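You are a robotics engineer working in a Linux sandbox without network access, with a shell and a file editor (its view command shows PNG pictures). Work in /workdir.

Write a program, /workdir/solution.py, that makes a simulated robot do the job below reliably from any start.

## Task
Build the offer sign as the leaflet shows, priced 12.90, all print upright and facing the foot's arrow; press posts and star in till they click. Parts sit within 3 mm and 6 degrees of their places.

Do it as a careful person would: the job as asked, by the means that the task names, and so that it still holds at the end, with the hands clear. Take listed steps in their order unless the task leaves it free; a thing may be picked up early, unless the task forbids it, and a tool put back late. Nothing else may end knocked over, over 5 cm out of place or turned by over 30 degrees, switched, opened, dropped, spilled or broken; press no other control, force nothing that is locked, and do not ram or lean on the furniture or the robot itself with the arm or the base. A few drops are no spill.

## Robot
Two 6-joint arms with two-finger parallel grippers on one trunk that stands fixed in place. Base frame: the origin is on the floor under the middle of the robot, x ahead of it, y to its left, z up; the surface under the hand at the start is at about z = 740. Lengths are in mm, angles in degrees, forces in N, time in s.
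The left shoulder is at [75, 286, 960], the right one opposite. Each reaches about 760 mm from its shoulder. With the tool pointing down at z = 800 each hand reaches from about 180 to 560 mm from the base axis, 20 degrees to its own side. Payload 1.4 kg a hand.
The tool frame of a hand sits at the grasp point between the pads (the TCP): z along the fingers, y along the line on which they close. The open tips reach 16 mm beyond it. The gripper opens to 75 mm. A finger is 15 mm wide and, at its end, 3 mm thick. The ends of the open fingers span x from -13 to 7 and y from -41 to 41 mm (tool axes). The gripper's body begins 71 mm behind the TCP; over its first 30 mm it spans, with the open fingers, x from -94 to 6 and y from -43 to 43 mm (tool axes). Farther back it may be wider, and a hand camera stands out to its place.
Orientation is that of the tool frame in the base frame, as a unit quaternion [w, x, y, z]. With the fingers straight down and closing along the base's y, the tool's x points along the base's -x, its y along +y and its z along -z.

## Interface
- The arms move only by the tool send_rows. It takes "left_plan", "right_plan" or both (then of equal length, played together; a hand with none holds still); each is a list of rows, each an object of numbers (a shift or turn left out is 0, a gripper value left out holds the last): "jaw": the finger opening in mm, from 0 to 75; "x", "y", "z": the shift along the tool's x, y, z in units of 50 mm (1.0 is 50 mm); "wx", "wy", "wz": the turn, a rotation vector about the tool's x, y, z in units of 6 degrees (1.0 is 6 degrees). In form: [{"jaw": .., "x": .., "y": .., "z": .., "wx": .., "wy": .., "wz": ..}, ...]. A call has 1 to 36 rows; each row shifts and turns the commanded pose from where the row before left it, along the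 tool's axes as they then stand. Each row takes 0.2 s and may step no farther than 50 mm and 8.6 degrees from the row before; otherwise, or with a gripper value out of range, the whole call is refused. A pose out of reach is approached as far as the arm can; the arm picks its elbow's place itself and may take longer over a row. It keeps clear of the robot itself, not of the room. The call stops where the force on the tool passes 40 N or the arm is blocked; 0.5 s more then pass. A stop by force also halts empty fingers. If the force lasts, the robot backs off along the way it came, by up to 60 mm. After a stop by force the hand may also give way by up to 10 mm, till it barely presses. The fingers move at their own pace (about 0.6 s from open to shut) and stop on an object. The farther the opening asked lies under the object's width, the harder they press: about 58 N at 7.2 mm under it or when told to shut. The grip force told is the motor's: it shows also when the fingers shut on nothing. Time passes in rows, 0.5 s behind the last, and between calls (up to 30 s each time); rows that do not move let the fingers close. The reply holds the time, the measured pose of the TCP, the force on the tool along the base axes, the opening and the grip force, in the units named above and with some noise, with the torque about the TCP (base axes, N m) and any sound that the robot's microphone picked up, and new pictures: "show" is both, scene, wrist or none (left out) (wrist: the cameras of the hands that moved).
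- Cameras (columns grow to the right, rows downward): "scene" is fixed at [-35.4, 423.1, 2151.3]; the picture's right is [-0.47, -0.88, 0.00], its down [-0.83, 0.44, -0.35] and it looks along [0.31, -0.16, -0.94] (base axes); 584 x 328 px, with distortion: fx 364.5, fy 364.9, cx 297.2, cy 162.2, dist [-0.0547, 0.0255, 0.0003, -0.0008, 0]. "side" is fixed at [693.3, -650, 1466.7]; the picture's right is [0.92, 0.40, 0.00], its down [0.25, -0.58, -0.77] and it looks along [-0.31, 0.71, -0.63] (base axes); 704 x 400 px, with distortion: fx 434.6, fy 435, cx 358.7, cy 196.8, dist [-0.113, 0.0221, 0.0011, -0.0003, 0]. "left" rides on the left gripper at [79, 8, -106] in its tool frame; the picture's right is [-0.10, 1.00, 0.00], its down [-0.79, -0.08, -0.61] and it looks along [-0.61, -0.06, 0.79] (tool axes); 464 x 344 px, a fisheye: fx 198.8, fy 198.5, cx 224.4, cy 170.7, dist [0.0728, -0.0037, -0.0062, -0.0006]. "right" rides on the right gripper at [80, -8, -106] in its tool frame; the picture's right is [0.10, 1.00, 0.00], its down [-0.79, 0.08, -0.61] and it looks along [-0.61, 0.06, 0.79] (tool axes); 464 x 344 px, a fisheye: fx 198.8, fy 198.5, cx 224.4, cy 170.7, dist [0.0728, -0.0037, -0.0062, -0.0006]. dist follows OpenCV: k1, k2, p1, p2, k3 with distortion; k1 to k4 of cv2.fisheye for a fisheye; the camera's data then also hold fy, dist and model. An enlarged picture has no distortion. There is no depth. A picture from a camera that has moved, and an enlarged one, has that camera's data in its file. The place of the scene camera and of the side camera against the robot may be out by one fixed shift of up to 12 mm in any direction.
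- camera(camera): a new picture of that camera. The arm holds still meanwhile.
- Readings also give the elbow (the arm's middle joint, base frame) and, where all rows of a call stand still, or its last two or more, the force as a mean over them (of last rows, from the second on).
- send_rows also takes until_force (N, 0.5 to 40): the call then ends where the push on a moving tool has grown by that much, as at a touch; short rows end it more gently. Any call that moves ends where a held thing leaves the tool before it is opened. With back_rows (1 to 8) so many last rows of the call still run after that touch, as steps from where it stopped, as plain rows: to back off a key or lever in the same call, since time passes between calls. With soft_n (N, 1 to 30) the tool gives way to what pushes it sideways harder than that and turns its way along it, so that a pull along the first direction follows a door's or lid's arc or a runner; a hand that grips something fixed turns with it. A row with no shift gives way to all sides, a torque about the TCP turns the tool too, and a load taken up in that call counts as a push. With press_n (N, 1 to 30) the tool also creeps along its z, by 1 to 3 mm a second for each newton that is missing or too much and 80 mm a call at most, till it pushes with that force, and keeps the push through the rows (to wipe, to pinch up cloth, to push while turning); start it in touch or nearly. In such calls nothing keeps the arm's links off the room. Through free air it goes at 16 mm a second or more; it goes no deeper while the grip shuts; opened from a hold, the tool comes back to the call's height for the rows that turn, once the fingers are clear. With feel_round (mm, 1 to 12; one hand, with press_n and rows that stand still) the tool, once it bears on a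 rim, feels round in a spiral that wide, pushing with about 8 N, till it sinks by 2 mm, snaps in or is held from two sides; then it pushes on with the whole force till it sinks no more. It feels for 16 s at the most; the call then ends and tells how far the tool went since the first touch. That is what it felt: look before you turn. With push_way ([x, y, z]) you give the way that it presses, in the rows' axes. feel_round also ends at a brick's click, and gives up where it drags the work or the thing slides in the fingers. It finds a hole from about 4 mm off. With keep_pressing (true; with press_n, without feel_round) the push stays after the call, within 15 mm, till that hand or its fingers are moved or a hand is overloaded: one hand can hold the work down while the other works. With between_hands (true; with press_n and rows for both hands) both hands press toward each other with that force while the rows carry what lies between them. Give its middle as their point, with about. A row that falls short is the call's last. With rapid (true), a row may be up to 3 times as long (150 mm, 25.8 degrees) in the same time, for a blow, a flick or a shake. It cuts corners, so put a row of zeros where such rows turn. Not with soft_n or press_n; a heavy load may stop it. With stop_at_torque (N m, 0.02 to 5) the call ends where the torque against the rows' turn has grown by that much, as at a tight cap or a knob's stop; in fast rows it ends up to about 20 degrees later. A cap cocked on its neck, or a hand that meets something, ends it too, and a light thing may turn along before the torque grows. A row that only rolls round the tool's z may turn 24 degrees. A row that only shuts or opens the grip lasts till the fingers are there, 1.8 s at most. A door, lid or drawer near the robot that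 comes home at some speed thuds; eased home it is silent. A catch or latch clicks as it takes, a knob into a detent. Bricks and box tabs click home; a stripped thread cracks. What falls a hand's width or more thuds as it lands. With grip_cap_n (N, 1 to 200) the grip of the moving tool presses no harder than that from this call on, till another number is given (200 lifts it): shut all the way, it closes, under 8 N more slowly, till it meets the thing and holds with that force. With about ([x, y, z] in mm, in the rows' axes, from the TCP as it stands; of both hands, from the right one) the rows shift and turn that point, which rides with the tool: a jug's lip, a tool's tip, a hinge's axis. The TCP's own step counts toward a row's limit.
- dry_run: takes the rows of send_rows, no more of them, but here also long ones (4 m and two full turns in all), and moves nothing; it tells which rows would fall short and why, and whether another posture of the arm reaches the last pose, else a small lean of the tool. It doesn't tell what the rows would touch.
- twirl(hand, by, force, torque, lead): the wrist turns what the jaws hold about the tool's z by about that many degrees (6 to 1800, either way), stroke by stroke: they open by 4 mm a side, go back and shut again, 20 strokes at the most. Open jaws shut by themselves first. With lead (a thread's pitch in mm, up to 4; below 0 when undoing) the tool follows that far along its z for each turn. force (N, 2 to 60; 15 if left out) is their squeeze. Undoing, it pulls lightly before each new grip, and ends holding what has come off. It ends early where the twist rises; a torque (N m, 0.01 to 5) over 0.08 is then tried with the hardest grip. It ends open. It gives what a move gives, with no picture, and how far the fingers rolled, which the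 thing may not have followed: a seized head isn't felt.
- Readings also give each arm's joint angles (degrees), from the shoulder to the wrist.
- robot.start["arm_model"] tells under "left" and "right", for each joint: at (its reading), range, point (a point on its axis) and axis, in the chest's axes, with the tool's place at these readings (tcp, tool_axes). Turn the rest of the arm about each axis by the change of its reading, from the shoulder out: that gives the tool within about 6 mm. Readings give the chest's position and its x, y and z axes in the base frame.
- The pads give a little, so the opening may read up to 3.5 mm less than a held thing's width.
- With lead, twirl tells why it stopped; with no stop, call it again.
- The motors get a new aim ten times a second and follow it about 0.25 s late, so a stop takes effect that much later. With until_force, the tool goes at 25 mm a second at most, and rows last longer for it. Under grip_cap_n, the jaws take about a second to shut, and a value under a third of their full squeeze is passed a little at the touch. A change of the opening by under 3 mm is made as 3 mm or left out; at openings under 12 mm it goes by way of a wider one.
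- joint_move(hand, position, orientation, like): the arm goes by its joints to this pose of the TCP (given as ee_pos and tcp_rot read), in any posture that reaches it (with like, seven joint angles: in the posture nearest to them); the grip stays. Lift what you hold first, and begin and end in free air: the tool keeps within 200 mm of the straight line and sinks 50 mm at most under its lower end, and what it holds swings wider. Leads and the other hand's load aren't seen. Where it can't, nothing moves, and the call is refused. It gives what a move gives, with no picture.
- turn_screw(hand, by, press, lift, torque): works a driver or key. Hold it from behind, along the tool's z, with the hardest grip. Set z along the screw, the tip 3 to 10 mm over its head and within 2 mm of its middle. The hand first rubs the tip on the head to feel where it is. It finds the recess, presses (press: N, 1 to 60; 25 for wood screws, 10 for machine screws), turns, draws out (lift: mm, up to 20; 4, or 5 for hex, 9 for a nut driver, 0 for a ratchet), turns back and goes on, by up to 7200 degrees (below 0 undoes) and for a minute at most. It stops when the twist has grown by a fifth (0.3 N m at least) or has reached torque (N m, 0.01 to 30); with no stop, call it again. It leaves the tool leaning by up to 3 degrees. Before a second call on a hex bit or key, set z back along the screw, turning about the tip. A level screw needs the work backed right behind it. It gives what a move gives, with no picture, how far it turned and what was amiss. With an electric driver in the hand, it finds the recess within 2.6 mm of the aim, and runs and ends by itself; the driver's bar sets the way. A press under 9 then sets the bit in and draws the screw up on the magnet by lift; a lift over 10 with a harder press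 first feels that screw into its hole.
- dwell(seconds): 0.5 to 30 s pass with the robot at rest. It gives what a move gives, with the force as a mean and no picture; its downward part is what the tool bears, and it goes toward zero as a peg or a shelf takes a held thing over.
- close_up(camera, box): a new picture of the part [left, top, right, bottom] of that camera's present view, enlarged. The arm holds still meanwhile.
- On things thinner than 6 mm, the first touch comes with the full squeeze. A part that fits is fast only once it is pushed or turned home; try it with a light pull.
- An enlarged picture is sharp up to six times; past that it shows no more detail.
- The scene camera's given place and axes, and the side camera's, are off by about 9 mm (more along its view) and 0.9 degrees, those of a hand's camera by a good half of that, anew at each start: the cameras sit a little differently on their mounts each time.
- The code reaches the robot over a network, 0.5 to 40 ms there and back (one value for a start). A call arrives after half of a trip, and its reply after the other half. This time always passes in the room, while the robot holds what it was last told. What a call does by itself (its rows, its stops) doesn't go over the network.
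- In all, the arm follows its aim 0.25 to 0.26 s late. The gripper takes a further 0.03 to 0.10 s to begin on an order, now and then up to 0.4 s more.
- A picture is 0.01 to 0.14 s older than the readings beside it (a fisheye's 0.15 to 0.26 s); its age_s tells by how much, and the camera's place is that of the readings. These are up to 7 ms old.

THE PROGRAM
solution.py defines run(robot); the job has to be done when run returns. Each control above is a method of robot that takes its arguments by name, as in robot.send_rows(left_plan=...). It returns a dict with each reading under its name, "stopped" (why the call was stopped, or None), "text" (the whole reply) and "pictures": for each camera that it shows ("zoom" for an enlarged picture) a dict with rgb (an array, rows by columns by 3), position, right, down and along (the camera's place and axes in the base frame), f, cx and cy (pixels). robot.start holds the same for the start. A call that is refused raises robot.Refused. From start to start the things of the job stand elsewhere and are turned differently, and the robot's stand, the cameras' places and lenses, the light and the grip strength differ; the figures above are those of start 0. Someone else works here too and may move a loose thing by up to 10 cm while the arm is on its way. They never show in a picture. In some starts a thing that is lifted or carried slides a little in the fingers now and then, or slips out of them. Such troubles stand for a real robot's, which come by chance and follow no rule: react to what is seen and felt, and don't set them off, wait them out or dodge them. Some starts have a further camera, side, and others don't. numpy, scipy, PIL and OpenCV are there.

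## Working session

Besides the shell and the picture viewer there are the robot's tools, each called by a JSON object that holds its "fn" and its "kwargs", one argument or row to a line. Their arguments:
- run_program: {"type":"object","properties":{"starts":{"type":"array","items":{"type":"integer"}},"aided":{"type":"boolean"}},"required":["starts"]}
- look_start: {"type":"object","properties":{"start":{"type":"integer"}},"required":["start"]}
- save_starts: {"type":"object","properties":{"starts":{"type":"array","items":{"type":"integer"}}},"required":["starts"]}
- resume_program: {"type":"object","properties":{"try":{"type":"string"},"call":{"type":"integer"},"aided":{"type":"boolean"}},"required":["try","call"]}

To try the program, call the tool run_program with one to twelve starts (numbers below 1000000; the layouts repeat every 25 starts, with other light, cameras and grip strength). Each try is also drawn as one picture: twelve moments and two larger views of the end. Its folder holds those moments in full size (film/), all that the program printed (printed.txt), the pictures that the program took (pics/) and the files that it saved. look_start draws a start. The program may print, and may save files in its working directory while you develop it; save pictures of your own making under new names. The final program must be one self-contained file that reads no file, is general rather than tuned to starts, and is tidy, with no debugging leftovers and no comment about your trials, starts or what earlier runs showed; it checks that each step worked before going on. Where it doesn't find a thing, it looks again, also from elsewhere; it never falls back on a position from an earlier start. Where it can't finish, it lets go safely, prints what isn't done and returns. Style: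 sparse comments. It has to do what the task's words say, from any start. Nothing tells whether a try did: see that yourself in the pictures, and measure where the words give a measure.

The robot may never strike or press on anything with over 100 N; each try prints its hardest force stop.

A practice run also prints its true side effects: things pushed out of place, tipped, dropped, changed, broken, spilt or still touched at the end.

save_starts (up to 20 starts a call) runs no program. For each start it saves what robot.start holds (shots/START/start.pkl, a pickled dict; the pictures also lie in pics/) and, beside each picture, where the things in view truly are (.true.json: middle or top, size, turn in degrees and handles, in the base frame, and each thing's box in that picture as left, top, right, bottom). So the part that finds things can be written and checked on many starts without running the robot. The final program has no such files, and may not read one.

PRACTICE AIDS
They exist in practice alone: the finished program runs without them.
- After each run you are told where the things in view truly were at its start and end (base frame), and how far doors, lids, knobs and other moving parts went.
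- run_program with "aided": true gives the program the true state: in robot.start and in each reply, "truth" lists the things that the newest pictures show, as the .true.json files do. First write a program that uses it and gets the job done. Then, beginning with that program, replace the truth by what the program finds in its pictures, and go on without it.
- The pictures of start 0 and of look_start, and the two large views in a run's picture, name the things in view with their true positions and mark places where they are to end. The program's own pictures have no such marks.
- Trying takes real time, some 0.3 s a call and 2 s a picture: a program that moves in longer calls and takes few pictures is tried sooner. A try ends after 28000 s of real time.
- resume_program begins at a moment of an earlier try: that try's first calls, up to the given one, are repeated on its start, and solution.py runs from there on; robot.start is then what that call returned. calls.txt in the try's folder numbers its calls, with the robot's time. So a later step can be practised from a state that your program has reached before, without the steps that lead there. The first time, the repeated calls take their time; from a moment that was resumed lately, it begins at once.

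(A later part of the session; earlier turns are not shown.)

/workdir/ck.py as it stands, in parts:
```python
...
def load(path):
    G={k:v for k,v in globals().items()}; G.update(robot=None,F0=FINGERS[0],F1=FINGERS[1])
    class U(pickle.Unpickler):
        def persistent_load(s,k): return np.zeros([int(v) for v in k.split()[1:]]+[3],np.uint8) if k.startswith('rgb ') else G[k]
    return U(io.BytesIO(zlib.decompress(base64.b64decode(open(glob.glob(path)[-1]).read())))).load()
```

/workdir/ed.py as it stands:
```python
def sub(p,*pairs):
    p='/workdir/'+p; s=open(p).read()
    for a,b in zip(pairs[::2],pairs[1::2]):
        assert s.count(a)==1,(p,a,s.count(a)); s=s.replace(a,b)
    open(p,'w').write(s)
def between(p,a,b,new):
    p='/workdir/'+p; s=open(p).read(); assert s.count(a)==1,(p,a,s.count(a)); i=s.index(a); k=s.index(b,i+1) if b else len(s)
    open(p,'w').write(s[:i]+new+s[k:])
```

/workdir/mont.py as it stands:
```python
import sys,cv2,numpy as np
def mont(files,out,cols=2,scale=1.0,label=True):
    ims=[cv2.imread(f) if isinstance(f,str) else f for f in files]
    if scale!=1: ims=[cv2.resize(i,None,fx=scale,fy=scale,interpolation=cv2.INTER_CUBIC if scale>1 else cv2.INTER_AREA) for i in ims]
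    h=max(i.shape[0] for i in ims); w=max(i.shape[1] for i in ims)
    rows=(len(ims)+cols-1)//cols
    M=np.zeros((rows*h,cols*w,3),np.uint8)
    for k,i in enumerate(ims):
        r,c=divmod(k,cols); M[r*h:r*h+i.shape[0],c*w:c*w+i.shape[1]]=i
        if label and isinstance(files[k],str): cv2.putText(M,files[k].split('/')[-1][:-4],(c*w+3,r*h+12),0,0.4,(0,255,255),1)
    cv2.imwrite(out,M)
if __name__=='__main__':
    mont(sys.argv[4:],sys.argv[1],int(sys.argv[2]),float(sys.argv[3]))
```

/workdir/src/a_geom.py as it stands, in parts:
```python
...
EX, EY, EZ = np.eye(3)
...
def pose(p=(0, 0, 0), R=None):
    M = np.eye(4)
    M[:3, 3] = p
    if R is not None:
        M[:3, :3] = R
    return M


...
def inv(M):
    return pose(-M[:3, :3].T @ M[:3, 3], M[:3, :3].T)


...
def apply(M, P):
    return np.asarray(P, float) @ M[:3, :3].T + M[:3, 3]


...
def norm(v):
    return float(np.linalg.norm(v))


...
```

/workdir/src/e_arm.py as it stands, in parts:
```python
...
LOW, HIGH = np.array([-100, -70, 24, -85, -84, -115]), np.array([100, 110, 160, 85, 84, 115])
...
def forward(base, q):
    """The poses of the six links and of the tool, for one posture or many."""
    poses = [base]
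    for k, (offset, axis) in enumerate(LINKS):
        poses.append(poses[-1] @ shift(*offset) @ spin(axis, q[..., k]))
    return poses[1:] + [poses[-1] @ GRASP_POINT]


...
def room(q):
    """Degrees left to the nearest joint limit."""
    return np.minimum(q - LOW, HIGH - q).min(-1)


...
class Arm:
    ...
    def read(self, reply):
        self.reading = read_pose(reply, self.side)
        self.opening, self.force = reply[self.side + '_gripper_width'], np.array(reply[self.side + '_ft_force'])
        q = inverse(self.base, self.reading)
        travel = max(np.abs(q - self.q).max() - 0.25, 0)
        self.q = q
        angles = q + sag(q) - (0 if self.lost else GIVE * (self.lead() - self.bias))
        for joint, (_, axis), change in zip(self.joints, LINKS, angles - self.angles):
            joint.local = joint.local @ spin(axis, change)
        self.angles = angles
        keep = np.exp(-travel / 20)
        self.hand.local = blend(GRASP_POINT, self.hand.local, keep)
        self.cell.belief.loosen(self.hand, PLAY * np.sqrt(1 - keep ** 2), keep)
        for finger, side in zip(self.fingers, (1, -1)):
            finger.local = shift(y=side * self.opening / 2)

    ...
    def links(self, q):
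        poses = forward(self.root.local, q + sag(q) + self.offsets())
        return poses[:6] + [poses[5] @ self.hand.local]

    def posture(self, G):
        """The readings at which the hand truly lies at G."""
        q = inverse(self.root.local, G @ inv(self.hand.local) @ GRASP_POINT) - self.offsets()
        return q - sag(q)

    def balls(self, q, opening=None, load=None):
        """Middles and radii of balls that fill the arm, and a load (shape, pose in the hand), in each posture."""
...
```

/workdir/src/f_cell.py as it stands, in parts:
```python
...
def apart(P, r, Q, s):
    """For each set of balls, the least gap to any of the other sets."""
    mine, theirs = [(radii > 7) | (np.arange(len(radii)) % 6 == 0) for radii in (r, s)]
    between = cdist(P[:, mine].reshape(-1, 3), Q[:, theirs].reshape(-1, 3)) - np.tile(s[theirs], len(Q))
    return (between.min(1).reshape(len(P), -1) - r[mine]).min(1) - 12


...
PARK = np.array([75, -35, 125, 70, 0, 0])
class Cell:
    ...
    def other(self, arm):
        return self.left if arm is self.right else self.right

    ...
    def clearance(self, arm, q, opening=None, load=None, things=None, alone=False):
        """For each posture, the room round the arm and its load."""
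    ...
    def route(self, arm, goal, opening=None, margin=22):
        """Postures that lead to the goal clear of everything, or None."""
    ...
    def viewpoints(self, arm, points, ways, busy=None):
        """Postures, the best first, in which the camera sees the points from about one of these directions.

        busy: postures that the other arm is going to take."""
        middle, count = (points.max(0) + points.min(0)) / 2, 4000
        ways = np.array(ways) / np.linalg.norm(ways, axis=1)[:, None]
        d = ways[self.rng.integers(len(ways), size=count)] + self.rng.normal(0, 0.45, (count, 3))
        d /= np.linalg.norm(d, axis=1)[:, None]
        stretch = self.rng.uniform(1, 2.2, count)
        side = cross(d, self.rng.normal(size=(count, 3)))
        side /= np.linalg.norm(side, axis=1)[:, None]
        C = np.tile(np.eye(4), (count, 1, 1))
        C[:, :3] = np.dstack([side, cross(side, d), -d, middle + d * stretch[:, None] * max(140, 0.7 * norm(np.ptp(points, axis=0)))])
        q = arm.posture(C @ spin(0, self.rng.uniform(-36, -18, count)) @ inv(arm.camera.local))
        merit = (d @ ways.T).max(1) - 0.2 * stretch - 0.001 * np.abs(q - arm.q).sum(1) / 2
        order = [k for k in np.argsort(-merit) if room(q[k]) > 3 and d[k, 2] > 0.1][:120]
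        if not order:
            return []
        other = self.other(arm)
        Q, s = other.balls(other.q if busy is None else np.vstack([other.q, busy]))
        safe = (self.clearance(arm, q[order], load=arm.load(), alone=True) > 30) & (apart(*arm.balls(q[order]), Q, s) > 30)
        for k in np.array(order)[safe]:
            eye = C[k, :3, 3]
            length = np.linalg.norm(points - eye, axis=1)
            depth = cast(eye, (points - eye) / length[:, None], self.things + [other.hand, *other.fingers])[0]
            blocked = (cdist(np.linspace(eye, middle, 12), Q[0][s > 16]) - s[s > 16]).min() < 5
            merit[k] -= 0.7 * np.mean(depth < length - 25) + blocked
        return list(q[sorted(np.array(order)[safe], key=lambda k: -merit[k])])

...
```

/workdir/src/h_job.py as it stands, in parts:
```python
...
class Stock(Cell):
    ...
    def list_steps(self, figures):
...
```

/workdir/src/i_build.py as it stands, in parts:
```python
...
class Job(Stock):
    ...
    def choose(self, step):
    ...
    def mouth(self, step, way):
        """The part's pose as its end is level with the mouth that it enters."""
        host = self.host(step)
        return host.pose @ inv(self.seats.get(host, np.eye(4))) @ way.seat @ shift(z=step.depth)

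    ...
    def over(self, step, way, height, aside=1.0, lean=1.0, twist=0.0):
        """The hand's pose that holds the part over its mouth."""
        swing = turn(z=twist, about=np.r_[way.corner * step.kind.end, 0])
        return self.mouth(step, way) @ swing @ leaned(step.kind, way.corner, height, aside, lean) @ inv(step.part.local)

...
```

```bash
cd /workdir && ls runs | tail -5; cut -c1-220 runs/025_start2/log.txt | tail -120
```

```text
023_start0
024_start2
025_start0
025_start2
025_start9
[11 20s]   fit#5 tour d3.4 leaf 0.75 foot 0.72 slatb 0.73 names 0.53 heads 0.57 star 0.39 tileb 0.70 tile 0.40 postb 0.76 post 0.50 post 0.50 top  0.88 pricc 0.66
[14 24s]   fit#6 tour d1.9 foot 0.72 tileb 0.71 tile 0.35 tile 0.47 postb 0.73 post 0.44 post 0.47 top  0.72
[17 31s]   fit#7 tour d3.1 leaf 0.60 foot 0.79 slatb 0.66 names 0.51 heads 0.44 star 0.45 top  0.76 pricc 0.62
[20 36s]   fit#8 tour d2.0 leaf 0.61 foot 0.84 tileb 0.67 tile 0.41 tile 0.46 tile 0.53 tile 0.43 postb 0.76 post 0.61 post 0.56
[23 44s]   fit#9 mount d3.2 fing 0.56 fing 0.19
[26 49s]   fit#10 tour d2.3 leaf 0.67 foot 0.71 tileb 0.78 tile 0.66 tile 0.66 tile 0.61 tile 0.54 tile 0.64 tile 0.56 postb 0.75 post 0.53 post 0.56 top  0.63
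[29 54s]   fit#11 tour d1.5 leaf 0.45 foot 0.77 slatb 0.71 names 0.50 heads 0.18 tileb 0.54 tile 0.61 tile 0.69 top  0.79 pricc 0.51
[32 60s]   fit#12 tour d1.7 tileb 0.84 tile 0.69 tile 0.63 tile 0.44 tile 0.55 tile 0.61 tile 0.60 postb 0.81 post 0.43 post 0.59
[35 65s]   fit#13 tour d2.4 leaf 0.51 foot 0.77 slatb 0.76 names 0.40 heads 0.46 tileb 0.58 tile 0.57 postb 0.65 post 0.65 top  0.79 pricc 0.56
[40 79s]   fit#14 tiles d4.2 tileb 0.88 tile 0.66 tile 0.73 tile 0.70 tile 0.55 tile 0.57 tile 0.50
[42 86s] foot goal [320.  75.  90.]
[42 86s] rail to [ 360. -260.  -80.] right 20.952255565075593
[46 100s]   fit#15 near d3.2 foot 0.77 top  0.80
[48 101s]   fit#16 close d2.0 top  0.83
[53 106s] grasp miss [ 2.1 -0.3  3.5 -0.2  0.3  0.1]
[54 108s] shut 21.4 [ 3.3  0.5  3.4 -0.3  0.6  0.1]
[56 112s] lifted 21.4 [ 1.8  0.7  2.9 -0.6  0.7 -0.1]
[57 112s]   fit#17 held d4.7 foot 0.75 top  0.63
[57 112s] in hand [-2.5  0.7  2.2 -0.3  0.6  0.6]
[65 126s]   fit#18 rail d2.0 tileb 0.84 top  0.79
[71 144s]   fit#19 near d2.6 foot 0.78 tileb 0.70
[73 146s]   fit#20 close d5.5 foot 0.78
[76 150s] grasp miss [-0.1 -0.7 -0.4  0.4 -0.   0. ]
[77 151s] shut 30.0 [-0.  -0.3 -0.4  0.1  0.  -0.1]
[81 160s] drag [320.6  73.8  90.6] [320.  75.  90.] tilt 0.8 z 740.6 [-2.1  2.4  0.2]
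[89 169s]   fit#21 foot d1.9 foot 0.72 tileb 0.69 postb 0.71 post 0.51 post 0.51
[89 169s] foot [320.3  74.6  90.9] [319.0, 78.0, 757.0]
[89 169s] == post right m23 x0 z145 yaw90 p45 r0 s0 [-1.  1.]
[94 185s]   fit#22 near d5.2 postb 0.73 post 0.76 post 0.78
[96 186s]   fit#23 close d0.8 post 0.89
[97 189s] grasp miss [-0.3  0.8 -0.8 -0.1  0.1 -0.1]
[98 190s] shut 23.7 [-0.5  0.7 -0.3 -0.1  0.2 -0.1]
[100 195s] lifted 23.7 [ 2.5  0.5  4.9 -0.2 -0.1  0.1]
[101 195s]   fit#24 held d5.4 postb 0.81 post 0.72 post 0.79
[101 195s] in hand [ 0.5  1.3 -0.4  0.1  0.   0.2]
[107 209s]   fit#25 hover d4.5 foot 0.81 tileb 0.83 tile 0.58 tile 0.44 tile 0.37 postb 0.76 post 0.81 post 0.48 top  0.68 tile 0.46 tile 0.40
[116 215s]   fit#27 mouth d3.6 foot 0.78 post 0.72 tileb 0.75
[116 215s] hover miss 1.5 seen [-0.1 -0.8  0.1  0.   0.1  0.5] at [ 4.5 -5.5  4.7 -8.1 -6.   0.6] in hand [ 0.6  0.6 -2.2 -0.3 -0.1 -0.6]
[122 219s]   fit#29 mouth d2.9 foot 0.78 post 0.70 tileb 0.72
[122 219s] hover miss 0.5 seen [-0.5 -0.1 -0.2  0.1 -0.   0.2] at [ 3.8 -4.   5.4 -8.  -5.9 -0. ] in hand [ 0.6  0.6 -2.1 -0.3 -0.1 -0.5]
[123 221s]    guide (6, -3, 1, 1, 0, 0, 0) [ 0.5 -2.6 -1.  -7.8 -5.7  0. ]
[125 223s]    guide (3, -3, 1, 1, 0, 0, 2) [ 1.5 -1.2 -1.  -7.6 -5.5  0.1]
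[127 225s]    guide (6, -4, 0, 1, 0, 1, 2.5) [ 0.8 -1.6 -8.6 -8.2 -6.2 -0.4]
[129 227s]    guide (8, -7, 0, 0, 0, 1, 2.5) [ -1.9  -0.9 -10.6  -0.4   0.2  -0.2]
[131 229s]    guide (3, np.float64(-22.0), 0, 0, 0, 0, 3) [ -1.4   0.4 -18.4   0.4  -0.2   0.4]
[133 230s]    press 8 [0.9 0.1 7.3] [ -1.9   0.9 -17.8   0.6  -0.1   0.6]
[134 232s]    press 13 [ 0.7  0.4 12.9] [ -1.6   1.5 -17.3   0.7  -0.2   0.5]
[135 233s]    ! send_rows None ['heard: snap']
[135 233s]    press 17 [ 0.2 -0.5 16. ] [  1.1   2.2 -18.    0.7  -0.4   0.5]
[141 239s]   fit#36 seated d3.1 foot 0.72 tileb 0.80 tile 0.59 tile 0.44 tile 0.39 postb 0.74 post 0.75 post 0.48 top  0.72 tile 0.46 tile 0.49
[141 239s] seated [-0.   0.  -0.  -0.1 -0.   0. ]
[141 239s] == post right m23 x0 z145 yaw90 p45 r0 s0 [1. 1.]
[147 257s]   fit#38 near d3.4 postb 0.82 post 0.77
[149 259s]   fit#39 close d0.8 post 0.89
[150 262s] grasp miss [-0.3  0.4  0.5  0.  -0.2 -0.3]
[151 263s] shut 23.7 [-0.8  0.4  1.2  0.1 -0.3 -0.2]
[153 267s] lifted 23.7 [-0.8 -1.6  3.5  0.2 -0.7  0. ]
[154 267s]   fit#40 held d3.5 postb 0.84 post 0.77
[154 267s] in hand [-0.5 -2.5  0.6 -0.8  0.4 -0.2]
[157 274s]   fit#41 hover d3.7 leaf 0.56 foot 0.69 slatb 0.78 names 0.71 heads 0.27 star 0.30 post 0.86 pricc 0.55
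[165 282s]   fit#42 mouth d3.9 foot 0.73 post 0.76
[165 282s] hover miss 4.4 seen [-0.1 -1.5 -0.5 -0.2 -0.3  0.3] at [-8.7 -3.9  8.  -7.8  6.3  0.4] in hand [-0.4 -2.1  0.3 -1.3  0.3 -0.1]
[170 285s]   fit#43 mouth d3.3 foot 0.70 post 0.78
[170 285s] hover miss 0.5 seen [-0.3 -0.7 -0.2 -0.2  0.1  0.3] at [-4.2 -4.6  4.9 -8.2  6.3  0.3] in hand [-0.4 -2.4  0.6 -1.7  0.3  0. ]
[171 287s]    guide (6, -3, 1, 1, 0, 0, 0) [-7.4 -2.3  1.4 -7.6  6.4  0.1]
[173 289s]    guide (3, -3, 1, 1, 0, 0, 2) [-7.5 -2.7 -0.3 -7.7  6.7  0.1]
[175 291s]    guide (6, -4, 0, 1, 0, 1, 2.5) [-3.   0.4 -0.9 -7.9  6.6  0.2]
[177 293s]    guide (8, -7, 0, 0, 0, 1, 2.5) [ -0.5   1.2 -11.8  -0.5   0.3  -0.2]
[179 295s]    guide (3, np.float64(-22.0), 0, 0, 0, 0, 3) [ -1.   -0.1 -17.4   0.4   0.1   0.3]
[181 296s]    press 8 [1.4 2.3 6.4] [ -1.4  -0.1 -16.5   0.3   0.2   0.4]
[182 298s]    press 13 [ 0.4  1.7 10.9] [ -1.4  -0.6 -16.2   0.3   0.1   0.4]
[183 299s]    ! send_rows None ['heard: snap']
[183 299s]    press 17 [ 0.5 -1.9 13.4] [ -1.    1.2 -16.5   0.3   0.1   0.2]
[188 305s]   fit#49 seated d3.5 leaf 0.26 foot 0.76 slatb 0.75 names 0.62 heads 0.35 post 0.79 pricc 0.42
[188 305s] seated [-0.   0.   0.  -0.1 -0.  -0. ]
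[188 305s] == name slat left m12 x40 z32 yaw180 p0 r0 s36 [1. 0.]
[194 324s]   fit#50 near d4.7 slatb 0.82 names 0.80 heads 0.66 star 0.58 pricc 0.64
[196 326s]   fit#51 close d1.5 names 0.40
[200 330s] grasp miss [-1.2  0.2  2.  -0.2 -0.2 -0.2]
[201 331s] shut 4.1 [-1.2  0.3  1.9 -0.2  0.  -0.1]
[203 335s] lifted 4.1 [-0.   2.3  5.  -0.6  0.2 -0.2]
[204 335s]   fit#52 held d3.7 slatb 0.88 names 0.64 heads 0.70 star 0.56
[204 335s] in hand [-0.9 -0.   1.7 -0.1 -0.1  0. ]
[210 352s]   fit#53 hover d4.7 foot 0.73 names 0.52 tileb 0.82 tile 0.54 tile 0.51 post 0.60 post 0.82 leaf 0.50 heads 0.17 tile 0.43 postb 0.52
[215 356s]   fit#55 mouth d5.4 foot 0.75 names 0.62 tileb 0.79 tile 0.50 tile 0.53 post 0.60 post 0.79 leaf 0.73 heads 0.17 postb 0.30
[215 356s] hover miss 0.4 seen [-1.4  0.7 -0.1 -0.2  0.  -0.2] at [-3.6  0.6  5.4 -0.1  2.8 -0.3] in hand [-0.9 -0.2  1.8 -0.1 -0.2  0.1]
[216 359s]    guide (6, -5, 1, 1, 0, 0, 0) [-1.8 -0.5 -5.7 -0.   2.5  0.2]
[218 360s]    guide (5, -5, 0, 1, 0, 0.8, 0) [ 1.4 -0.3 -6.3  0.1  2.3 -0.2]
[220 363s]    guide (8, -8, 0, 0, 0, 0.8, 1) [  0.8   0.4 -10.3   0.4   0.   -0. ]
[222 369s]    guide (3, np.float64(-127.0), 0, 0, 0, 0, 0) [   0.4   -0.  -128.6    0.2    0.2    0.2]
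[229 374s]   fit#61 seated d6.2 foot 0.63 names 0.91 post 0.35 post 0.80
[229 374s] seated [-0.  -0.2  0.4 -0.4  0.4 -0.1]
[229 374s] == price cassette left m20 x30 z14 yaw180 p15 r0 s24 [1. 0.]
[234 392s]   fit#63 near d3.2 slatb 0.79 star 0.33 pricc 0.68
[236 394s]   fit#64 close d2.1 pricc 0.58
[240 398s] grasp miss [-0.1  0.4  0.4  0.1 -0.1  0. ]
[241 399s] shut 17.5 [-0.3  0.   0.2  0.2  0.   0. ]
[243 403s] lifted 17.5 [-1.5  1.1  0.7 -0.4  0.  -0. ]
[244 403s]   fit#65 held d1.7 slatb 0.80 star 0.46 pricc 0.71
[244 403s] in hand [-0.3 -0.1 -0.3 -0.2 -0.2  0.1]
[251 425s]   fit#66 hover d3.7 foot 0.66 names 0.84 tileb 0.80 tile 0.50 tile 0.51 tile 0.52 postb 0.77 post 0.79 pricc 0.61 leaf 0.40 slatb 0.72 heads 0.24 post 0.60
[257 430s]   fit#68 mouth d5.7 foot 0.73 names 0.80 tileb 0.82 tile 0.45 tile 0.51 tile 0.43 post 0.77 pricc 0.49 leaf 0.43 slatb 0.69 heads 0.29 postb 0.51 post 0.60
[257 430s] hover miss 0.7 seen [-0.4  0.4 -1.9 -0.1 -0.3  0. ] at [-3.3  0.9  3.  -0.1  2.2  0. ] in hand [-0.  -0.1  1.3  0.1  0.   0.2]
[258 432s]    guide (6, -5, 1, 1, 0, 0, 0) [-1.8 -1.  -5.1 -0.   2.8 -0.3]
[260 434s]    guide (5, -5, 0, 1, 0, 0.8, 0) [ 1.3 -1.1 -5.4 -0.1  1.9  0.1]
[262 436s]    guide (8, -8, 0, 0, 0, 0.8, 1) [ 0.5 -0.7 -8.3 -0.   0.   0. ]
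[264 441s]    guide (3, np.float64(-97.0), 0, 0, 0, 0, 0) [ -0.1   0.1 -97.9   0.3  -0.4   0. ]
[271 446s]   fit#74 seated d5.3 foot 0.72 tileb 0.75 post 0.48 post 0.72 pricc 0.69 slatb 0.65 names 0.73 heads 0.43
[271 446s] seated [ 0.3  0.4 -1.2  0.7  0.2 -0.4]
[271 446s] == tile right m27 x0 z56 yaw-0 p10 r0 s0 [1. 1.]
[276 462s]   fit#76 near d2.4 tileb 0.90 tile 0.77 tile 0.66 tile 0.69 tile 0.60 postb 0.74 top  0.92
[278 464s]   fit#77 close d2.3 tileb 0.92 tile 0.62
[280 466s] grasp miss [ 0.7  0.   1.5  0.2  0.  -0.1]
[281 468s] shut 4.1 [ 0.6  0.1  1.7  0.1 -0.1 -0.1]
[283 472s] lifted 4.1 [ 0.7 -0.2  1.5  0.6  0.  -0.4]
[284 472s]   fit#78 held d3.9 tileb 0.91 tile 0.55
[284 472s] in hand [ 2.3 -0.4 -0.8  0.  -0.1 -0.3]
[287 480s]   fit#79 hover d4.0 foot 0.76 tile 0.47 post 0.76 pricc 0.45
[295 487s]   fit#80 mouth d3.5 foot 0.84 post 0.73 pricc 0.43
[295 487s] TROUBLE the tile is not where it was
```

```bash
cd /workdir && cut -c1-220 runs/025_start0/log.txt | tail -90; ls runs/025_start2/
```

```text
[55 115s]   fit#17 held d1.3 slatb 0.84 top  0.68
[55 115s] in hand [ 0.2 -0.   2.   0.   0.3 -0.1]
[63 130s]   fit#18 rail d1.4 slatb 0.76 top  0.76
[69 146s]   fit#19 near d3.7 leaf 0.57 foot 0.84
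[71 148s]   fit#20 close d2.5 foot 0.73
[75 152s] grasp miss [-0.7  0.2  1.4  0.  -0.2  0.1]
[76 154s] shut 29.9 [-1.3  0.4  1.3  0.  -0.4  0.1]
[81 167s] drag [ 350.9   28.4 -161.7] [ 345.   25. -160.] tilt 0.9 z 740.5 [-3.7 -4.8  0.5]
[89 176s]   fit#21 foot d3.0 leaf 0.41 foot 0.85 slatb 0.70 names 0.40 heads 0.67 star 0.47 postb 0.18 top  0.44
[89 176s] foot [ 351.5   27.3 -161.2] [356.0, 32.0, 757.0]
[89 176s] == post right m24 x0 z145 yaw180 p30 r0 s0 [-1.  1.]
[92 186s]   fit#22 near d3.4 leaf 0.57 foot 0.70 slatb 0.77 names 0.34 heads 0.54 star 0.22 postb 0.78 post 0.70 post 0.63 top  0.47
[94 188s]   fit#23 close d6.4 leaf 0.47 post 0.64 post 0.69
[99 192s] grasp miss [ 2.2  1.1  2.5 -0.3  0.2  0.3]
[100 194s] shut 17.6 [ 2.4  0.9  2.5 -0.2  0.3  0.4]
[102 198s] lifted 17.6 [-1.5 -2.5 -2.5  0.7 -0.4 -0.3]
[103 198s]   fit#24 held d2.8 leaf 0.69 foot 0.68 slatb 0.75 names 0.34 heads 0.48 postb 0.70 post 0.63 post 0.65 top  0.61
[103 198s] in hand [-1.9  0.2  3.4  0.2  0.5  0.1]
[109 210s]   fit#25 hover d3.6 leaf 0.47 foot 0.85 slatb 0.78 names 0.52 star 0.42 post 0.72 postb 0.77 post 0.77
[117 217s]   fit#27 mouth d3.3 foot 0.69 post 0.65
[117 217s] hover miss 0.8 seen [ 0.1 -0.2 -0.7  0.3  0.2 -0.3] at [ 3.8 -4.1  6.3 -7.6 -5.6 -0.1] in hand [-0.8  0.2  3.9  0.2  0.  -0. ]
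[118 219s]    guide (6, -3, 1, 1, 0, 0, 0) [ 4.7 -3.9 -1.8 -8.  -6.3  0.1]
[120 221s]    guide (3, -3, 1, 1, 0, 0, 2) [ 4.7 -4.5 -1.6 -8.  -5.9  0.2]
[122 223s]    guide (6, -4, 0, 1, 0, 1, 2.5) [-0.8  1.7 -8.1 -7.8 -6.2 -0. ]
[124 225s]    guide (8, -7, 0, 0, 0, 1, 2.5) [ -1.4   2.9 -14.9   0.1  -0.2  -0.4]
[126 227s]    guide (3, np.float64(-22.0), 0, 0, 0, 0, 3) [ -0.1  -0.2 -19.2   0.1   0.3   0.1]
[128 228s]    press 8 [2.  3.1 6.5] [ -0.9  -0.8 -18.3  -0.1   0.5   0.2]
[129 230s]    press 13 [ 0.6  0.8 12. ] [ -1.1  -1.  -18.2  -0.2   0.5   0.2]
[130 231s]    press 17 [ 1.   0.5 15.7] [ -0.   -1.5 -18.3  -0.2   0.4   0.4]
[131 232s]    ! send_rows None ['heard: snap']
[131 232s]    press 20 [ 2.9  2.5 18.7] [ -0.5  -0.9 -19.6  -0.2   0.5   0.2]
[137 239s]   fit#34 seated d3.0 leaf 0.17 foot 0.83 slatb 0.73 names 0.38 post 0.61 postb 0.77 post 0.80
[137 239s] seated [ 0.  0.  0.  0. -0.  0.]
[137 239s] == post right m24 x0 z145 yaw90 p30 r0 s0 [-1.  1.]
[142 253s]   fit#36 near d3.3 postb 0.88 post 0.65
[144 255s]   fit#37 close d1.8 post 0.74
[147 259s] grasp miss [-0.3  0.1  0.7 -0.1  0.1  0.1]
[148 260s] shut 23.7 [-0.5 -0.1  1.  -0.1  0.1  0.1]
[150 264s] lifted 23.7 [ 1.9 -1.   1.2  0.3  0.2 -0.1]
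[151 264s]   fit#38 held d3.0 postb 0.84 post 0.67
[151 264s] in hand [ 0.4 -1.5  0.7  0.1 -0.3  0.1]
[154 272s]   fit#39 hover d3.7 foot 0.74 slatb 0.84 post 0.85 top  0.67 pricc 0.59
[157 275s]   fit#40 mouth d2.8 foot 0.61 post 0.87
[157 275s] hover miss 0.6 seen [ 0.5 -0.1 -1.3 -0.2 -0.5 -0. ] at [ 4.  -3.5  4.7 -8.1 -6.5  0.4] in hand [ 0.4 -2.5  2.1 -0.3 -0.3  0.1]
[158 277s]    guide (6, -3, 1, 1, 0, 0, 0) [ 4.9 -2.4 -0.1 -7.8 -6.   0.1]
[160 278s]    guide (3, -3, 1, 1, 0, 0, 2) [ 5.1 -1.9  0.  -7.5 -6.2 -0.1]
[162 280s]    guide (6, -4, 0, 1, 0, 1, 2.5) [ 3.9  0.2  0.1 -8.1 -6.6 -0.3]
[164 282s]    guide (8, -7, 0, 0, 0, 1, 2.5) [ 4.4  3.8  3.5  1.1 -0.7 -0.2]
[166 285s]    guide (4, -8, 0, 0, 0, 0, 2) [ 3.8  3.4  3.   0.8 -0.7  0. ]
[168 287s]    guide (4, -8, 0, 0, 0, 0, 2) [ 4.6  3.5  3.1  1.  -0.8 -0.8]
[170 290s]    guide (4, -8, 0, 0, 0, 0, 2) [ 4.2  4.1  3.1  1.  -0.9 -0.3]
[172 292s]    guide (4, -8, 0, 0, 0, 0, 2) [ 5.8  4.1  3.3  1.2 -0.9 -0.6]
[177 296s]   fit#49 hover d2.6 foot 0.75 slatb 0.84 post 0.67 top  0.67 pricc 0.49
[185 304s]   fit#50 mouth d5.8 foot 0.65 post 0.79
[185 304s] hover miss 1.3 seen [-0.6 -0.9 -0.9 -0.8 -0.2 -0.3] at [ 3.5 -6.   4.2 -9.1 -6.1 -0.4] in hand [-0.2 -6.2  3.4 -1.9 -0.1 -0. ]
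[193 310s]   fit#51 mouth d1.9 foot 0.63 post 0.84
[193 310s] hover miss 1.1 seen [ 0.3  0.1 -0.8 -0.1 -0.1 -0.1] at [ 3.4 -4.2  6.2 -8.1 -6.   0. ] in hand [-0.2 -6.1  3.1 -2.1 -0.1 -0. ]
[194 312s]    guide (6, -3, 1, 1, 0, 0, 0) [ 5.4 -3.3  0.5 -8.  -6.2 -0.2]
[196 313s]    guide (3, -3, 1, 1, 0, 0, 2) [ 5.9 -3.3  0.7 -7.9 -6.2 -0.2]
[198 315s]    guide (6, -4, 0, 1, 0, 1, 2.5) [ 5.  -1.3  0.5 -8.3 -6.6 -0.5]
[200 317s]    guide (8, -7, 0, 0, 0, 1, 2.5) [ 5.2  1.5  3.7  0.7 -0.9 -0.7]
[202 320s]    guide (4, -8, 0, 0, 0, 0, 2) [ 4.6  2.4  3.5  0.9 -1.  -0. ]
[204 322s]    guide (4, -8, 0, 0, 0, 0, 2) [ 5.1  3.6  3.8  0.9 -0.8 -0.9]
[206 324s]    guide (4, -8, 0, 0, 0, 0, 2) [ 5.1  3.5  3.6  1.  -1.  -0.1]
[208 327s]    guide (4, -8, 0, 0, 0, 0, 2) [ 6.5  3.   3.4  0.9 -0.9 -0.6]
[213 331s]   fit#60 hover d2.8 foot 0.76 slatb 0.83 star 0.51 post 0.74 top  0.68 pricc 0.51
[221 339s]   fit#61 mouth d3.8 foot 0.64 post 0.84
[221 339s] hover miss 2.2 seen [-0.2 -0.3 -1.4 -0.3 -0.2 -0.2] at [ 2.3 -5.5  2.7 -8.7 -5.9 -0.1] in hand [ -0.6 -10.1   2.9  -3.4   0.1  -0. ]
[229 345s]   fit#62 mouth d1.6 foot 0.65 post 0.84
[229 345s] hover miss 0.8 seen [-0.3 -0.1 -0.4 -0.2  0.  -0. ] at [ 3.9 -4.3  4.3 -8.2 -5.7 -0.1] in hand [ -0.6 -10.1   2.9  -3.6   0.1  -0.1]
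[230 347s]    guide (6, -3, 1, 1, 0, 0, 0) [ 4.5 -4.6 -0.2 -8.2 -6.1 -0.2]
[232 348s]    guide (3, -3, 1, 1, 0, 0, 2) [ 5.1 -4.6  0.  -8.  -6.1 -0.2]
[234 350s]    guide (6, -4, 0, 1, 0, 1, 2.5) [ 2.2 -0.5 -0.4 -8.  -6.2 -0. ]
[236 352s]    guide (8, -7, 0, 0, 0, 1, 2.5) [ 2.   1.6  3.1  0.8 -0.3 -0.3]
[238 355s]    guide (4, -8, 0, 0, 0, 0, 2) [ 2.   2.   2.9  0.9 -0.6 -0.2]
[240 357s]    guide (4, -8, 0, 0, 0, 0, 2) [ 2.3  3.7  3.2  1.1 -0.3 -0.9]
[242 360s]    guide (4, -8, 0, 0, 0, 0, 2) [ 2.4  3.2  2.9  0.9 -0.7 -0.2]
[244 362s]    guide (4, -8, 0, 0, 0, 0, 2) [ 4.5  3.5  3.   1.2 -0.5 -0.8]
[249 366s]   fit#71 hover d2.5 foot 0.73 slatb 0.83 star 0.47 post 0.78 top  0.67 pricc 0.48
[256 373s]   fit#72 mouth d2.9 foot 0.62 post 0.85
[256 373s] hover miss 0.7 seen [ 0.3 -1.4 -0.7 -0.6 -0.3 -0.2] at [ 4.  -4.9  4.4 -8.8 -6.2 -0.2] in hand [ -0.8 -14.    3.1  -4.9   0.2  -0.1]
[257 375s]    guide (6, -3, 1, 1, 0, 0, 0) [ 5.1 -3.1 -0.  -7.7 -6.   0.1]
[259 377s]    guide (3, -3, 1, 1, 0, 0, 2) [ 4.4 -2.2  0.2 -7.6 -6.   0. ]
[261 379s]    guide (6, -4, 0, 1, 0, 1, 2.5) [ 4.7 -0.9  0.5 -7.9 -6.6 -0.6]
[263 381s]    guide (8, -7, 0, 0, 0, 1, 2.5) [ 4.4  1.7  2.8  0.8 -0.7 -0.9]
[265 383s]    guide (4, -8, 0, 0, 0, 0, 2) [ 4.   2.6  2.6  1.  -0.6 -0.1]
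[267 386s]    guide (4, -8, 0, 0, 0, 0, 2) [ 4.9  2.2  2.8  0.9 -0.6 -0.5]
[269 388s]    guide (4, -8, 0, 0, 0, 0, 2) [ 3.5  3.   2.5  1.2 -0.5 -0.3]
[271 390s]    guide (4, -8, 0, 0, 0, 0, 2) [ 4.9  3.7  2.6  1.1 -0.6 -0.8]
[275 394s] TROUBLE the post does not go in
calls.txt
ck_0042_survey.b64
ck_0089_step0.b64
ck_0122_hover0.b64
ck_0141_step1.b64
ck_0170_hover1.b64
ck_0188_step2.b64
ck_0215_hover2.b64
ck_0229_step3.b64
ck_0257_hover3.b64
ck_0271_step4.b64
film
film.png
log.txt
o_001_search_scene.jpg
o_002_search_scene.jpg
o_003_search_scene.jpg
o_004_mount_left.jpg
o_005_tour_left.jpg
o_006_tour_left.jpg
o_007_tour_left.jpg
o_008_tour_left.jpg
o_009_mount_right.jpg
o_010_tour_right.jpg
o_011_tour_right.jpg
o_012_tour_right.jpg
o_013_tour_right.jpg
o_014_tiles_right.jpg
o_015_near_right.jpg
o_016_close_right.jpg
o_017_held_right.jpg
o_018_rail_right.jpg
o_019_near_left.jpg
o_020_close_left.jpg
o_021_foot_left.jpg
o_022_near_right.jpg
o_023_close_right.jpg
o_024_held_right.jpg
o_025_hover_right.jpg
o_026_hover_left.jpg
o_027_mouth_right.jpg
o_028_mouth_left.jpg
o_029_mouth_right.jpg
o_030_mouth_left.jpg
o_031_enter_left.jpg
o_032_enter_left.jpg
o_033_enter_left.jpg
o_034_enter_left.jpg
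o_035_down_left.jpg
o_036_seated_right.jpg
o_037_seated_left.jpg
o_038_near_right.jpg
o_039_close_right.jpg
o_040_held_right.jpg
o_041_hover_right.jpg
o_042_mouth_right.jpg
o_043_mouth_right.jpg
o_044_enter_right.jpg
o_045_enter_right.jpg
o_046_enter_right.jpg
o_047_enter_right.jpg
o_048_down_right.jpg
o_049_seated_right.jpg
o_050_near_left.jpg
o_051_close_left.jpg
o_052_held_left.jpg
o_053_hover_left.jpg
o_054_hover_right.jpg
o_055_mouth_left.jpg
o_056_mouth_right.jpg
o_057_enter_right.jpg
o_058_enter_right.jpg
o_059_enter_right.jpg
o_060_down_right.jpg
o_061_seated_left.jpg
o_062_seated_right.jpg
o_063_near_left.jpg
o_064_close_left.jpg
o_065_held_left.jpg
o_066_hover_left.jpg
o_067_hover_right.jpg
o_068_mouth_left.jpg
o_069_mouth_right.jpg
o_070_enter_right.jpg
o_071_enter_right.jpg
o_072_enter_right.jpg
o_073_down_right.jpg
o_074_seated_left.jpg
o_075_seated_right.jpg
o_076_near_right.jpg
o_077_close_right.jpg
o_078_held_right.jpg
o_079_hover_right.jpg
o_080_mouth_right.jpg
pics
printed.txt
solution.py
```

```bash
cd /workdir && R=runs/025_start2; R0=runs/025_start0; python3 mont.py v/m.png 3 0.75 $R/o_078_held_right.jpg $R/o_079_hover_right.jpg $R/o_080_mouth_right.jpg $(ls $R0/o_040* $R0/o_041* $R0/o_044*)
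```

```text
(no output)
```

View /workdir/v/m.png

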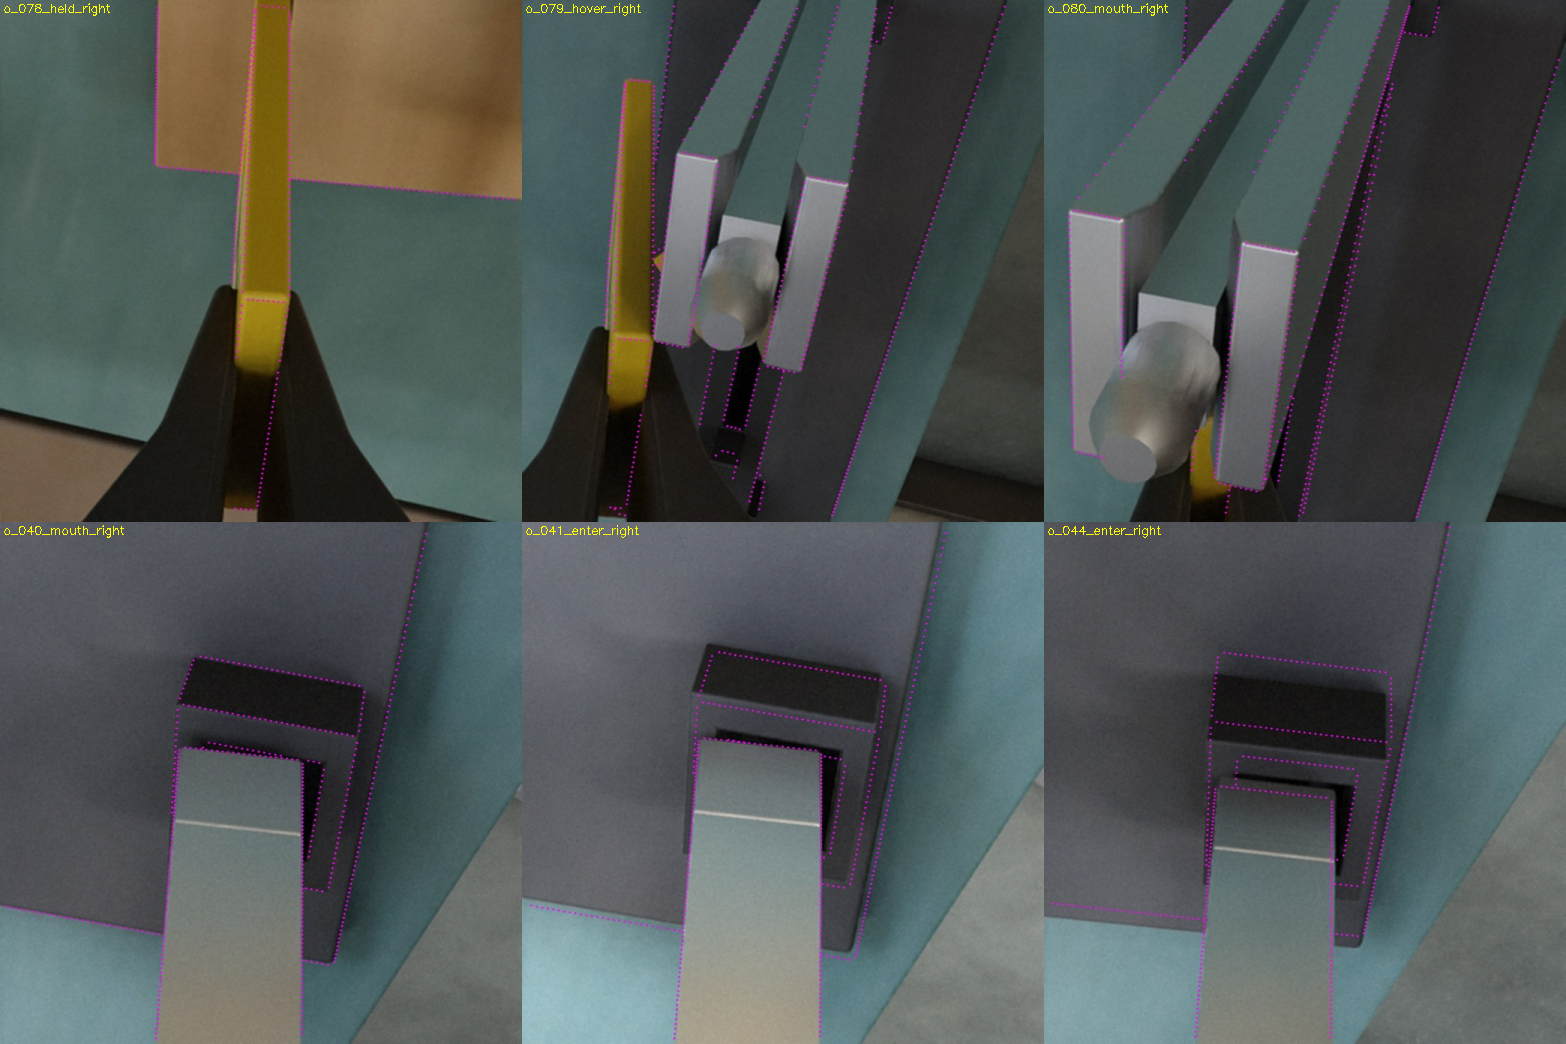

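```bash
cd /workdir && cat ck.py ed.py dev.py | head -80; ls runs/025_start0 | grep ck_
```

```text
from dev import *
import io,base64,zlib,types
def load(path):
    G={k:v for k,v in globals().items()}; G.update(robot=None,F0=FINGERS[0],F1=FINGERS[1])
    class U(pickle.Unpickler):
        def persistent_load(s,k): return np.zeros([int(v) for v in k.split()[1:]]+[3],np.uint8) if k.startswith('rgb ') else G[k]
    return U(io.BytesIO(zlib.decompress(base64.b64decode(open(glob.glob(path)[-1]).read())))).load()
def sub(p,*pairs):
    p='/workdir/'+p; s=open(p).read()
    for a,b in zip(pairs[::2],pairs[1::2]):
        assert s.count(a)==1,(p,a,s.count(a)); s=s.replace(a,b)
    open(p,'w').write(s)
def between(p,a,b,new):
    p='/workdir/'+p; s=open(p).read(); assert s.count(a)==1,(p,a,s.count(a)); i=s.index(a); k=s.index(b,i+1) if b else len(s)
    open(p,'w').write(s[:i]+new+s[k:])
import pickle,json,glob,sys,time,os
for f in sorted(glob.glob('/workdir/src/[a-z]_*.py')): exec(compile(open(f).read(),f,'exec'))
from mont import mont
np.set_printoptions(precision=2,suppress=True,linewidth=170)
def campose(p):
    R=np.array([p['right'],p['down'],p['along']],float).T; u,_,v=np.linalg.svd(R); return pose(p['position'],u@v)
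def overlay(view,targets,scene,scale=2,gap=5):
    e=Edges(view,targets,scene,[],gap)
    im=cv2.resize(view.rgb[:,:,::-1],None,fx=scale,fy=scale,interpolation=cv2.INTER_CUBIC)
    for u in e.uv: cv2.circle(im,tuple(np.rint(((u+.5)*scale-.5)*8).astype(int).tolist()),6,(255,0,255),-1,cv2.LINE_AA,3)
    return im
def truth(s):
    th={}
    for f in glob.glob(f'/workdir/shots/{s}/pics/*.true.json'):
        for t in json.load(open(f))['things']: th.setdefault(t['name'],{})[tuple(t['centre'])]=t
    return {k:list(v.values()) for k,v in th.items()}
from scipy.spatial.transform import Rotation as Rot
def rpose(r,h):
    q=r[h+'_tcp_rot']; return pose(r[h+'_ee_pos'],Rot.from_quat([q[1],q[2],q[3],q[0]]).as_matrix())
def true_scene(s):
    T=truth(s)
    if 'post block' not in T:
        a,b=T['sign post'][:2]; T['post block']=[dict(centre=(np.array(a['centre'])+b['centre'])/2,yaw=a['yaw'])]
    g=lambda n:flat(*T[n][0]['centre'][:2],T[n][0]['yaw']); c=spread(.4,.4,.05,.02,.02,.4)
    foot=Frame('foot',g('sign foot'),FOOT,cov=c); rail=Frame('rail',g('top rail'),RAIL,cov=c); cas=Frame('cas',g('price cassette'),CASSETTE,cov=c)
    pb=Frame('pb',g('post block'),POST_BLOCK,cov=c); tb=Frame('tb',g('tile block'),TILE_BLOCK,cov=c); sb=Frame('sb',g('name slat'),SLAT_BLOCK,cov=c)
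    kids=[Frame('post',shift(x,0,8),POST,pb) for x in(-40,40)]+[Frame('tile',shift(x,y,8),TILE,tb) for x in(-70,0,70) for y in(-32,32)]
    kids+=[Frame('name',shift(0,0,8),NAME,sb),Frame('header',shift(0,55,8),HEADER,sb),Frame('star',shift(0,-55,8),STAR,sb)]
    return [foot,rail,cas,pb,tb,sb],kids
ck_0042_survey.b64
ck_0089_step0.b64
ck_0117_hover0.b64
ck_0137_step1.b64
ck_0157_hover1.b64
ck_0193_hover1.b64
ck_0229_hover1.b64
ck_0256_hover1.b64
```

```bash
cd /workdir && cat > t5.py <<'E'
from ck import *
j,e,n=load('runs/025_start2/ck_0271*'); j.list_steps(e['figs'])
def log(*a): print(*a)
st=j.steps[4]; way=j.choose(st); arm=way.arm; part=st.part
part.parent,part.local,arm.held=arm.hand,inv(way.grip),part
def put(arm,q):
    G=forward(arm.base,q)[-1]; x,y,z,w=Rot.from_matrix(G[:3,:3]).as_quat(); s=arm.side
    arm.lost=True; arm.read({s+'_ee_pos':G[:3,3],s+'_tcp_rot':[w,x,y,z],s+'_gripper_width':arm.opening,s+'_ft_force':[0,0,0]})
put(arm,arm.posture(j.over(st,way,25))); w=j.other(arm); put(w,PARK*1.0)
half = np.maximum(part.shape.boxes[0][1] * [1, 1, 0], 18) + 12
points = apply(j.mouth(st, way), half * np.array(list(itertools.product((-1, 1), repeat=3))))
busy = arm.posture(j.over(st, way, way.short - st.depth, 0, 0))
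side = arm.hand.pose[:3, 1] * [1, 1, 0]
t=time.time(); V=j.viewpoints(w,points,[side + 0.55 * EZ, -side + 0.55 * EZ],busy); print(len(V),time.time()-t,points.mean(0))
for q in V[:8]: print(q,(w.links(q)[-1]@w.camera.local)[:3,3], j.route(w,q) is not None)
E
python3 t5.py
```

```text
Traceback (most recent call last):
  File "/workdir/t5.py", line 4, in <module>
    st=j.steps[4]; way=j.choose(st); arm=way.arm; part=st.part
                       ~~~~~~~~^^^^
  File "/workdir/src/i_build.py", line 146, in choose
    log("==", step.part.name, way.arm.side, 'm%.0f x%.0f z%.0f yaw%.0f p%.0f r%.0f s%.0f' % (way.merit, p[0], p[2], np.degrees(np.arctan2(-way.grip[0, 1], way.grip[1, 1])),
    ^^^
NameError: name 'log' is not defined
```

```bash
cd /workdir && cat >> dev.py <<'E'
def log(*a): print(*a)
def trace(*a): pass
def put(arm,q):
    G=forward(arm.base,q)[-1]; x,y,z,w=Rot.from_matrix(G[:3,:3]).as_quat(); s=arm.side
    arm.lost=True; arm.read({s+'_ee_pos':G[:3,3],s+'_tcp_rot':[w,x,y,z],s+'_gripper_width':arm.opening,s+'_ft_force':[0,0,0]})
E
python3 t5.py
```

```text
== tile right m27 x0 z56 yaw-0 p10 r0 s0 [1. 1.]
0 0.07307195663452148 [321.34   9.51 838.99]
```

```bash
cd /workdir && python3 - <<'E'
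from ed import *
between('src/f_cell.py',"        order = [k for k in np.argsort(-merit)","            eye = C[k, :3, 3]",'''        order = np.array([k for k in np.argsort(-merit) if room(q[k]) > 3 and d[k, 2] > 0.1], int)
        other, safe = self.other(arm), []
        Q, s = other.balls(other.q if busy is None else np.vstack([other.q, busy]))
        while len(order) and len(safe) < 30:
            batch, order = order[:80], order[80:]
            gap = np.minimum(self.clearance(arm, q[batch], load=arm.load(), alone=True), apart(*arm.balls(q[batch]), Q, s))
            safe += list(batch[gap > 30])
        for k in safe:
''')
sub('src/f_cell.py',"return list(q[sorted(np.array(order)[safe], key=lambda k: -merit[k])])","return list(q[sorted(safe, key=lambda k: -merit[k])])")
E
python3 t5.py
```

```text
== tile right m27 x0 z56 yaw-0 p10 r0 s0 [1. 1.]
0 0.19617199897766113 [321.34   9.51 838.99]
```

```bash
cd /workdir && cat >> t5.py <<'E'
import dev
Q,s=arm.balls(np.vstack([arm.q,busy]))
rng=np.random.default_rng(0); q=rng.uniform(LOW,HIGH,(200000,6)); C=w.links(q)[-1]@w.camera.local
m=points.mean(0); d=m-C[:,:3,3]; L=np.linalg.norm(d,axis=1); d/=L[:,None]
loc=np.einsum('nij,ni->nj',C[:,:3,:3],d)
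ok=(L<330)&(loc[:,2]>0.7)&(loc[:,1]<0.1)&(d[:,2]<-.1); q,C,L,d,loc=q[ok],C[ok],L[ok],d[ok],loc[ok]; print(ok.sum())
g1=j.clearance(w,q,alone=True); g2=np.concatenate([apart(*w.balls(q[k:k+80]),Q,s) for k in range(0,len(q),80)])
ok=(g1>30)&(g2>30); print(ok.sum(),(g1>30).sum(),(g2>30).sum())
for k in np.argsort(-np.abs(d[:,0])*ok)[:12]: print(q[k].round(),C[k,:3,3].round(),L[k].round(),d[k],loc[k],g1[k].round(),g2[k].round())
E
python3 t5.py
```

```text
== tile right m27 x0 z56 yaw-0 p10 r0 s0 [1. 1.]
0 0.1591951847076416 [321.34   9.51 838.99]
1943
97 542 697
[-20.  47.  71.  56.  55.  94.] [533. 147. 880.] 255.0 [-0.83 -0.54 -0.16] [-0.56 -0.04  0.83] 60.0 31.0
[-55. -57. 156.  31.  -8. -52.] [ 61. 159. 967.] 327.0 [ 0.8  -0.46 -0.39] [ 0.02 -0.29  0.96] 52.0 47.0
[-60. -50. 157.  16.   9. -31.] [ 66. 159. 961.] 320.0 [ 0.8  -0.47 -0.38] [ 0.5  -0.22  0.84] 41.0 37.0
[-42. -51. 157.  40. -11. -77.] [ 91. 138. 965.] 292.0 [ 0.79 -0.44 -0.43] [-0.44 -0.41  0.8 ] 40.0 72.0
[-28. -48. 160.  36.   9. -76.] [ 98. 140. 981.] 295.0 [ 0.76 -0.44 -0.48] [-0.39 -0.34  0.85] 32.0 70.0
[-17.  30.  99.  17.  53.  78.] [526. 180. 908.] 275.0 [-0.74 -0.62 -0.25] [-0.65  0.04  0.76] 60.0 37.0
[-35. -67. 156.  37.  -4. -56.] [ 90. 169. 986.] 317.0 [ 0.73 -0.5  -0.46] [-0.13 -0.6   0.79] 49.0 51.0
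[-39. -62. 155.  44. -10. -91.] [ 101.  129. 1009.] 303.0 [ 0.73 -0.39 -0.56] [-0.2  -0.6   0.77] 41.0 60.0
[-31. -24. 146.  41.  11. -66.] [115. 131. 995.] 285.0 [ 0.72 -0.43 -0.55] [-0.47 -0.13  0.88] 30.0 40.0
[-65. -26. 133.  36.  11. -15.] [  91.  151. 1009.] 319.0 [ 0.72 -0.44 -0.53] [ 0.57 -0.2   0.8 ] 54.0 34.0
[ -7.  64.  50.  81.  66. -92.] [ 549.  137. 1034.] 326.0 [-0.7  -0.39 -0.6 ] [ 0.51 -0.07  0.86] 60.0 93.0
[-16.  28.  85.  35.  46.  87.] [550. 196. 984.] 329.0 [-0.69 -0.57 -0.44] [-0.66  0.01  0.75] 60.0 32.0
```

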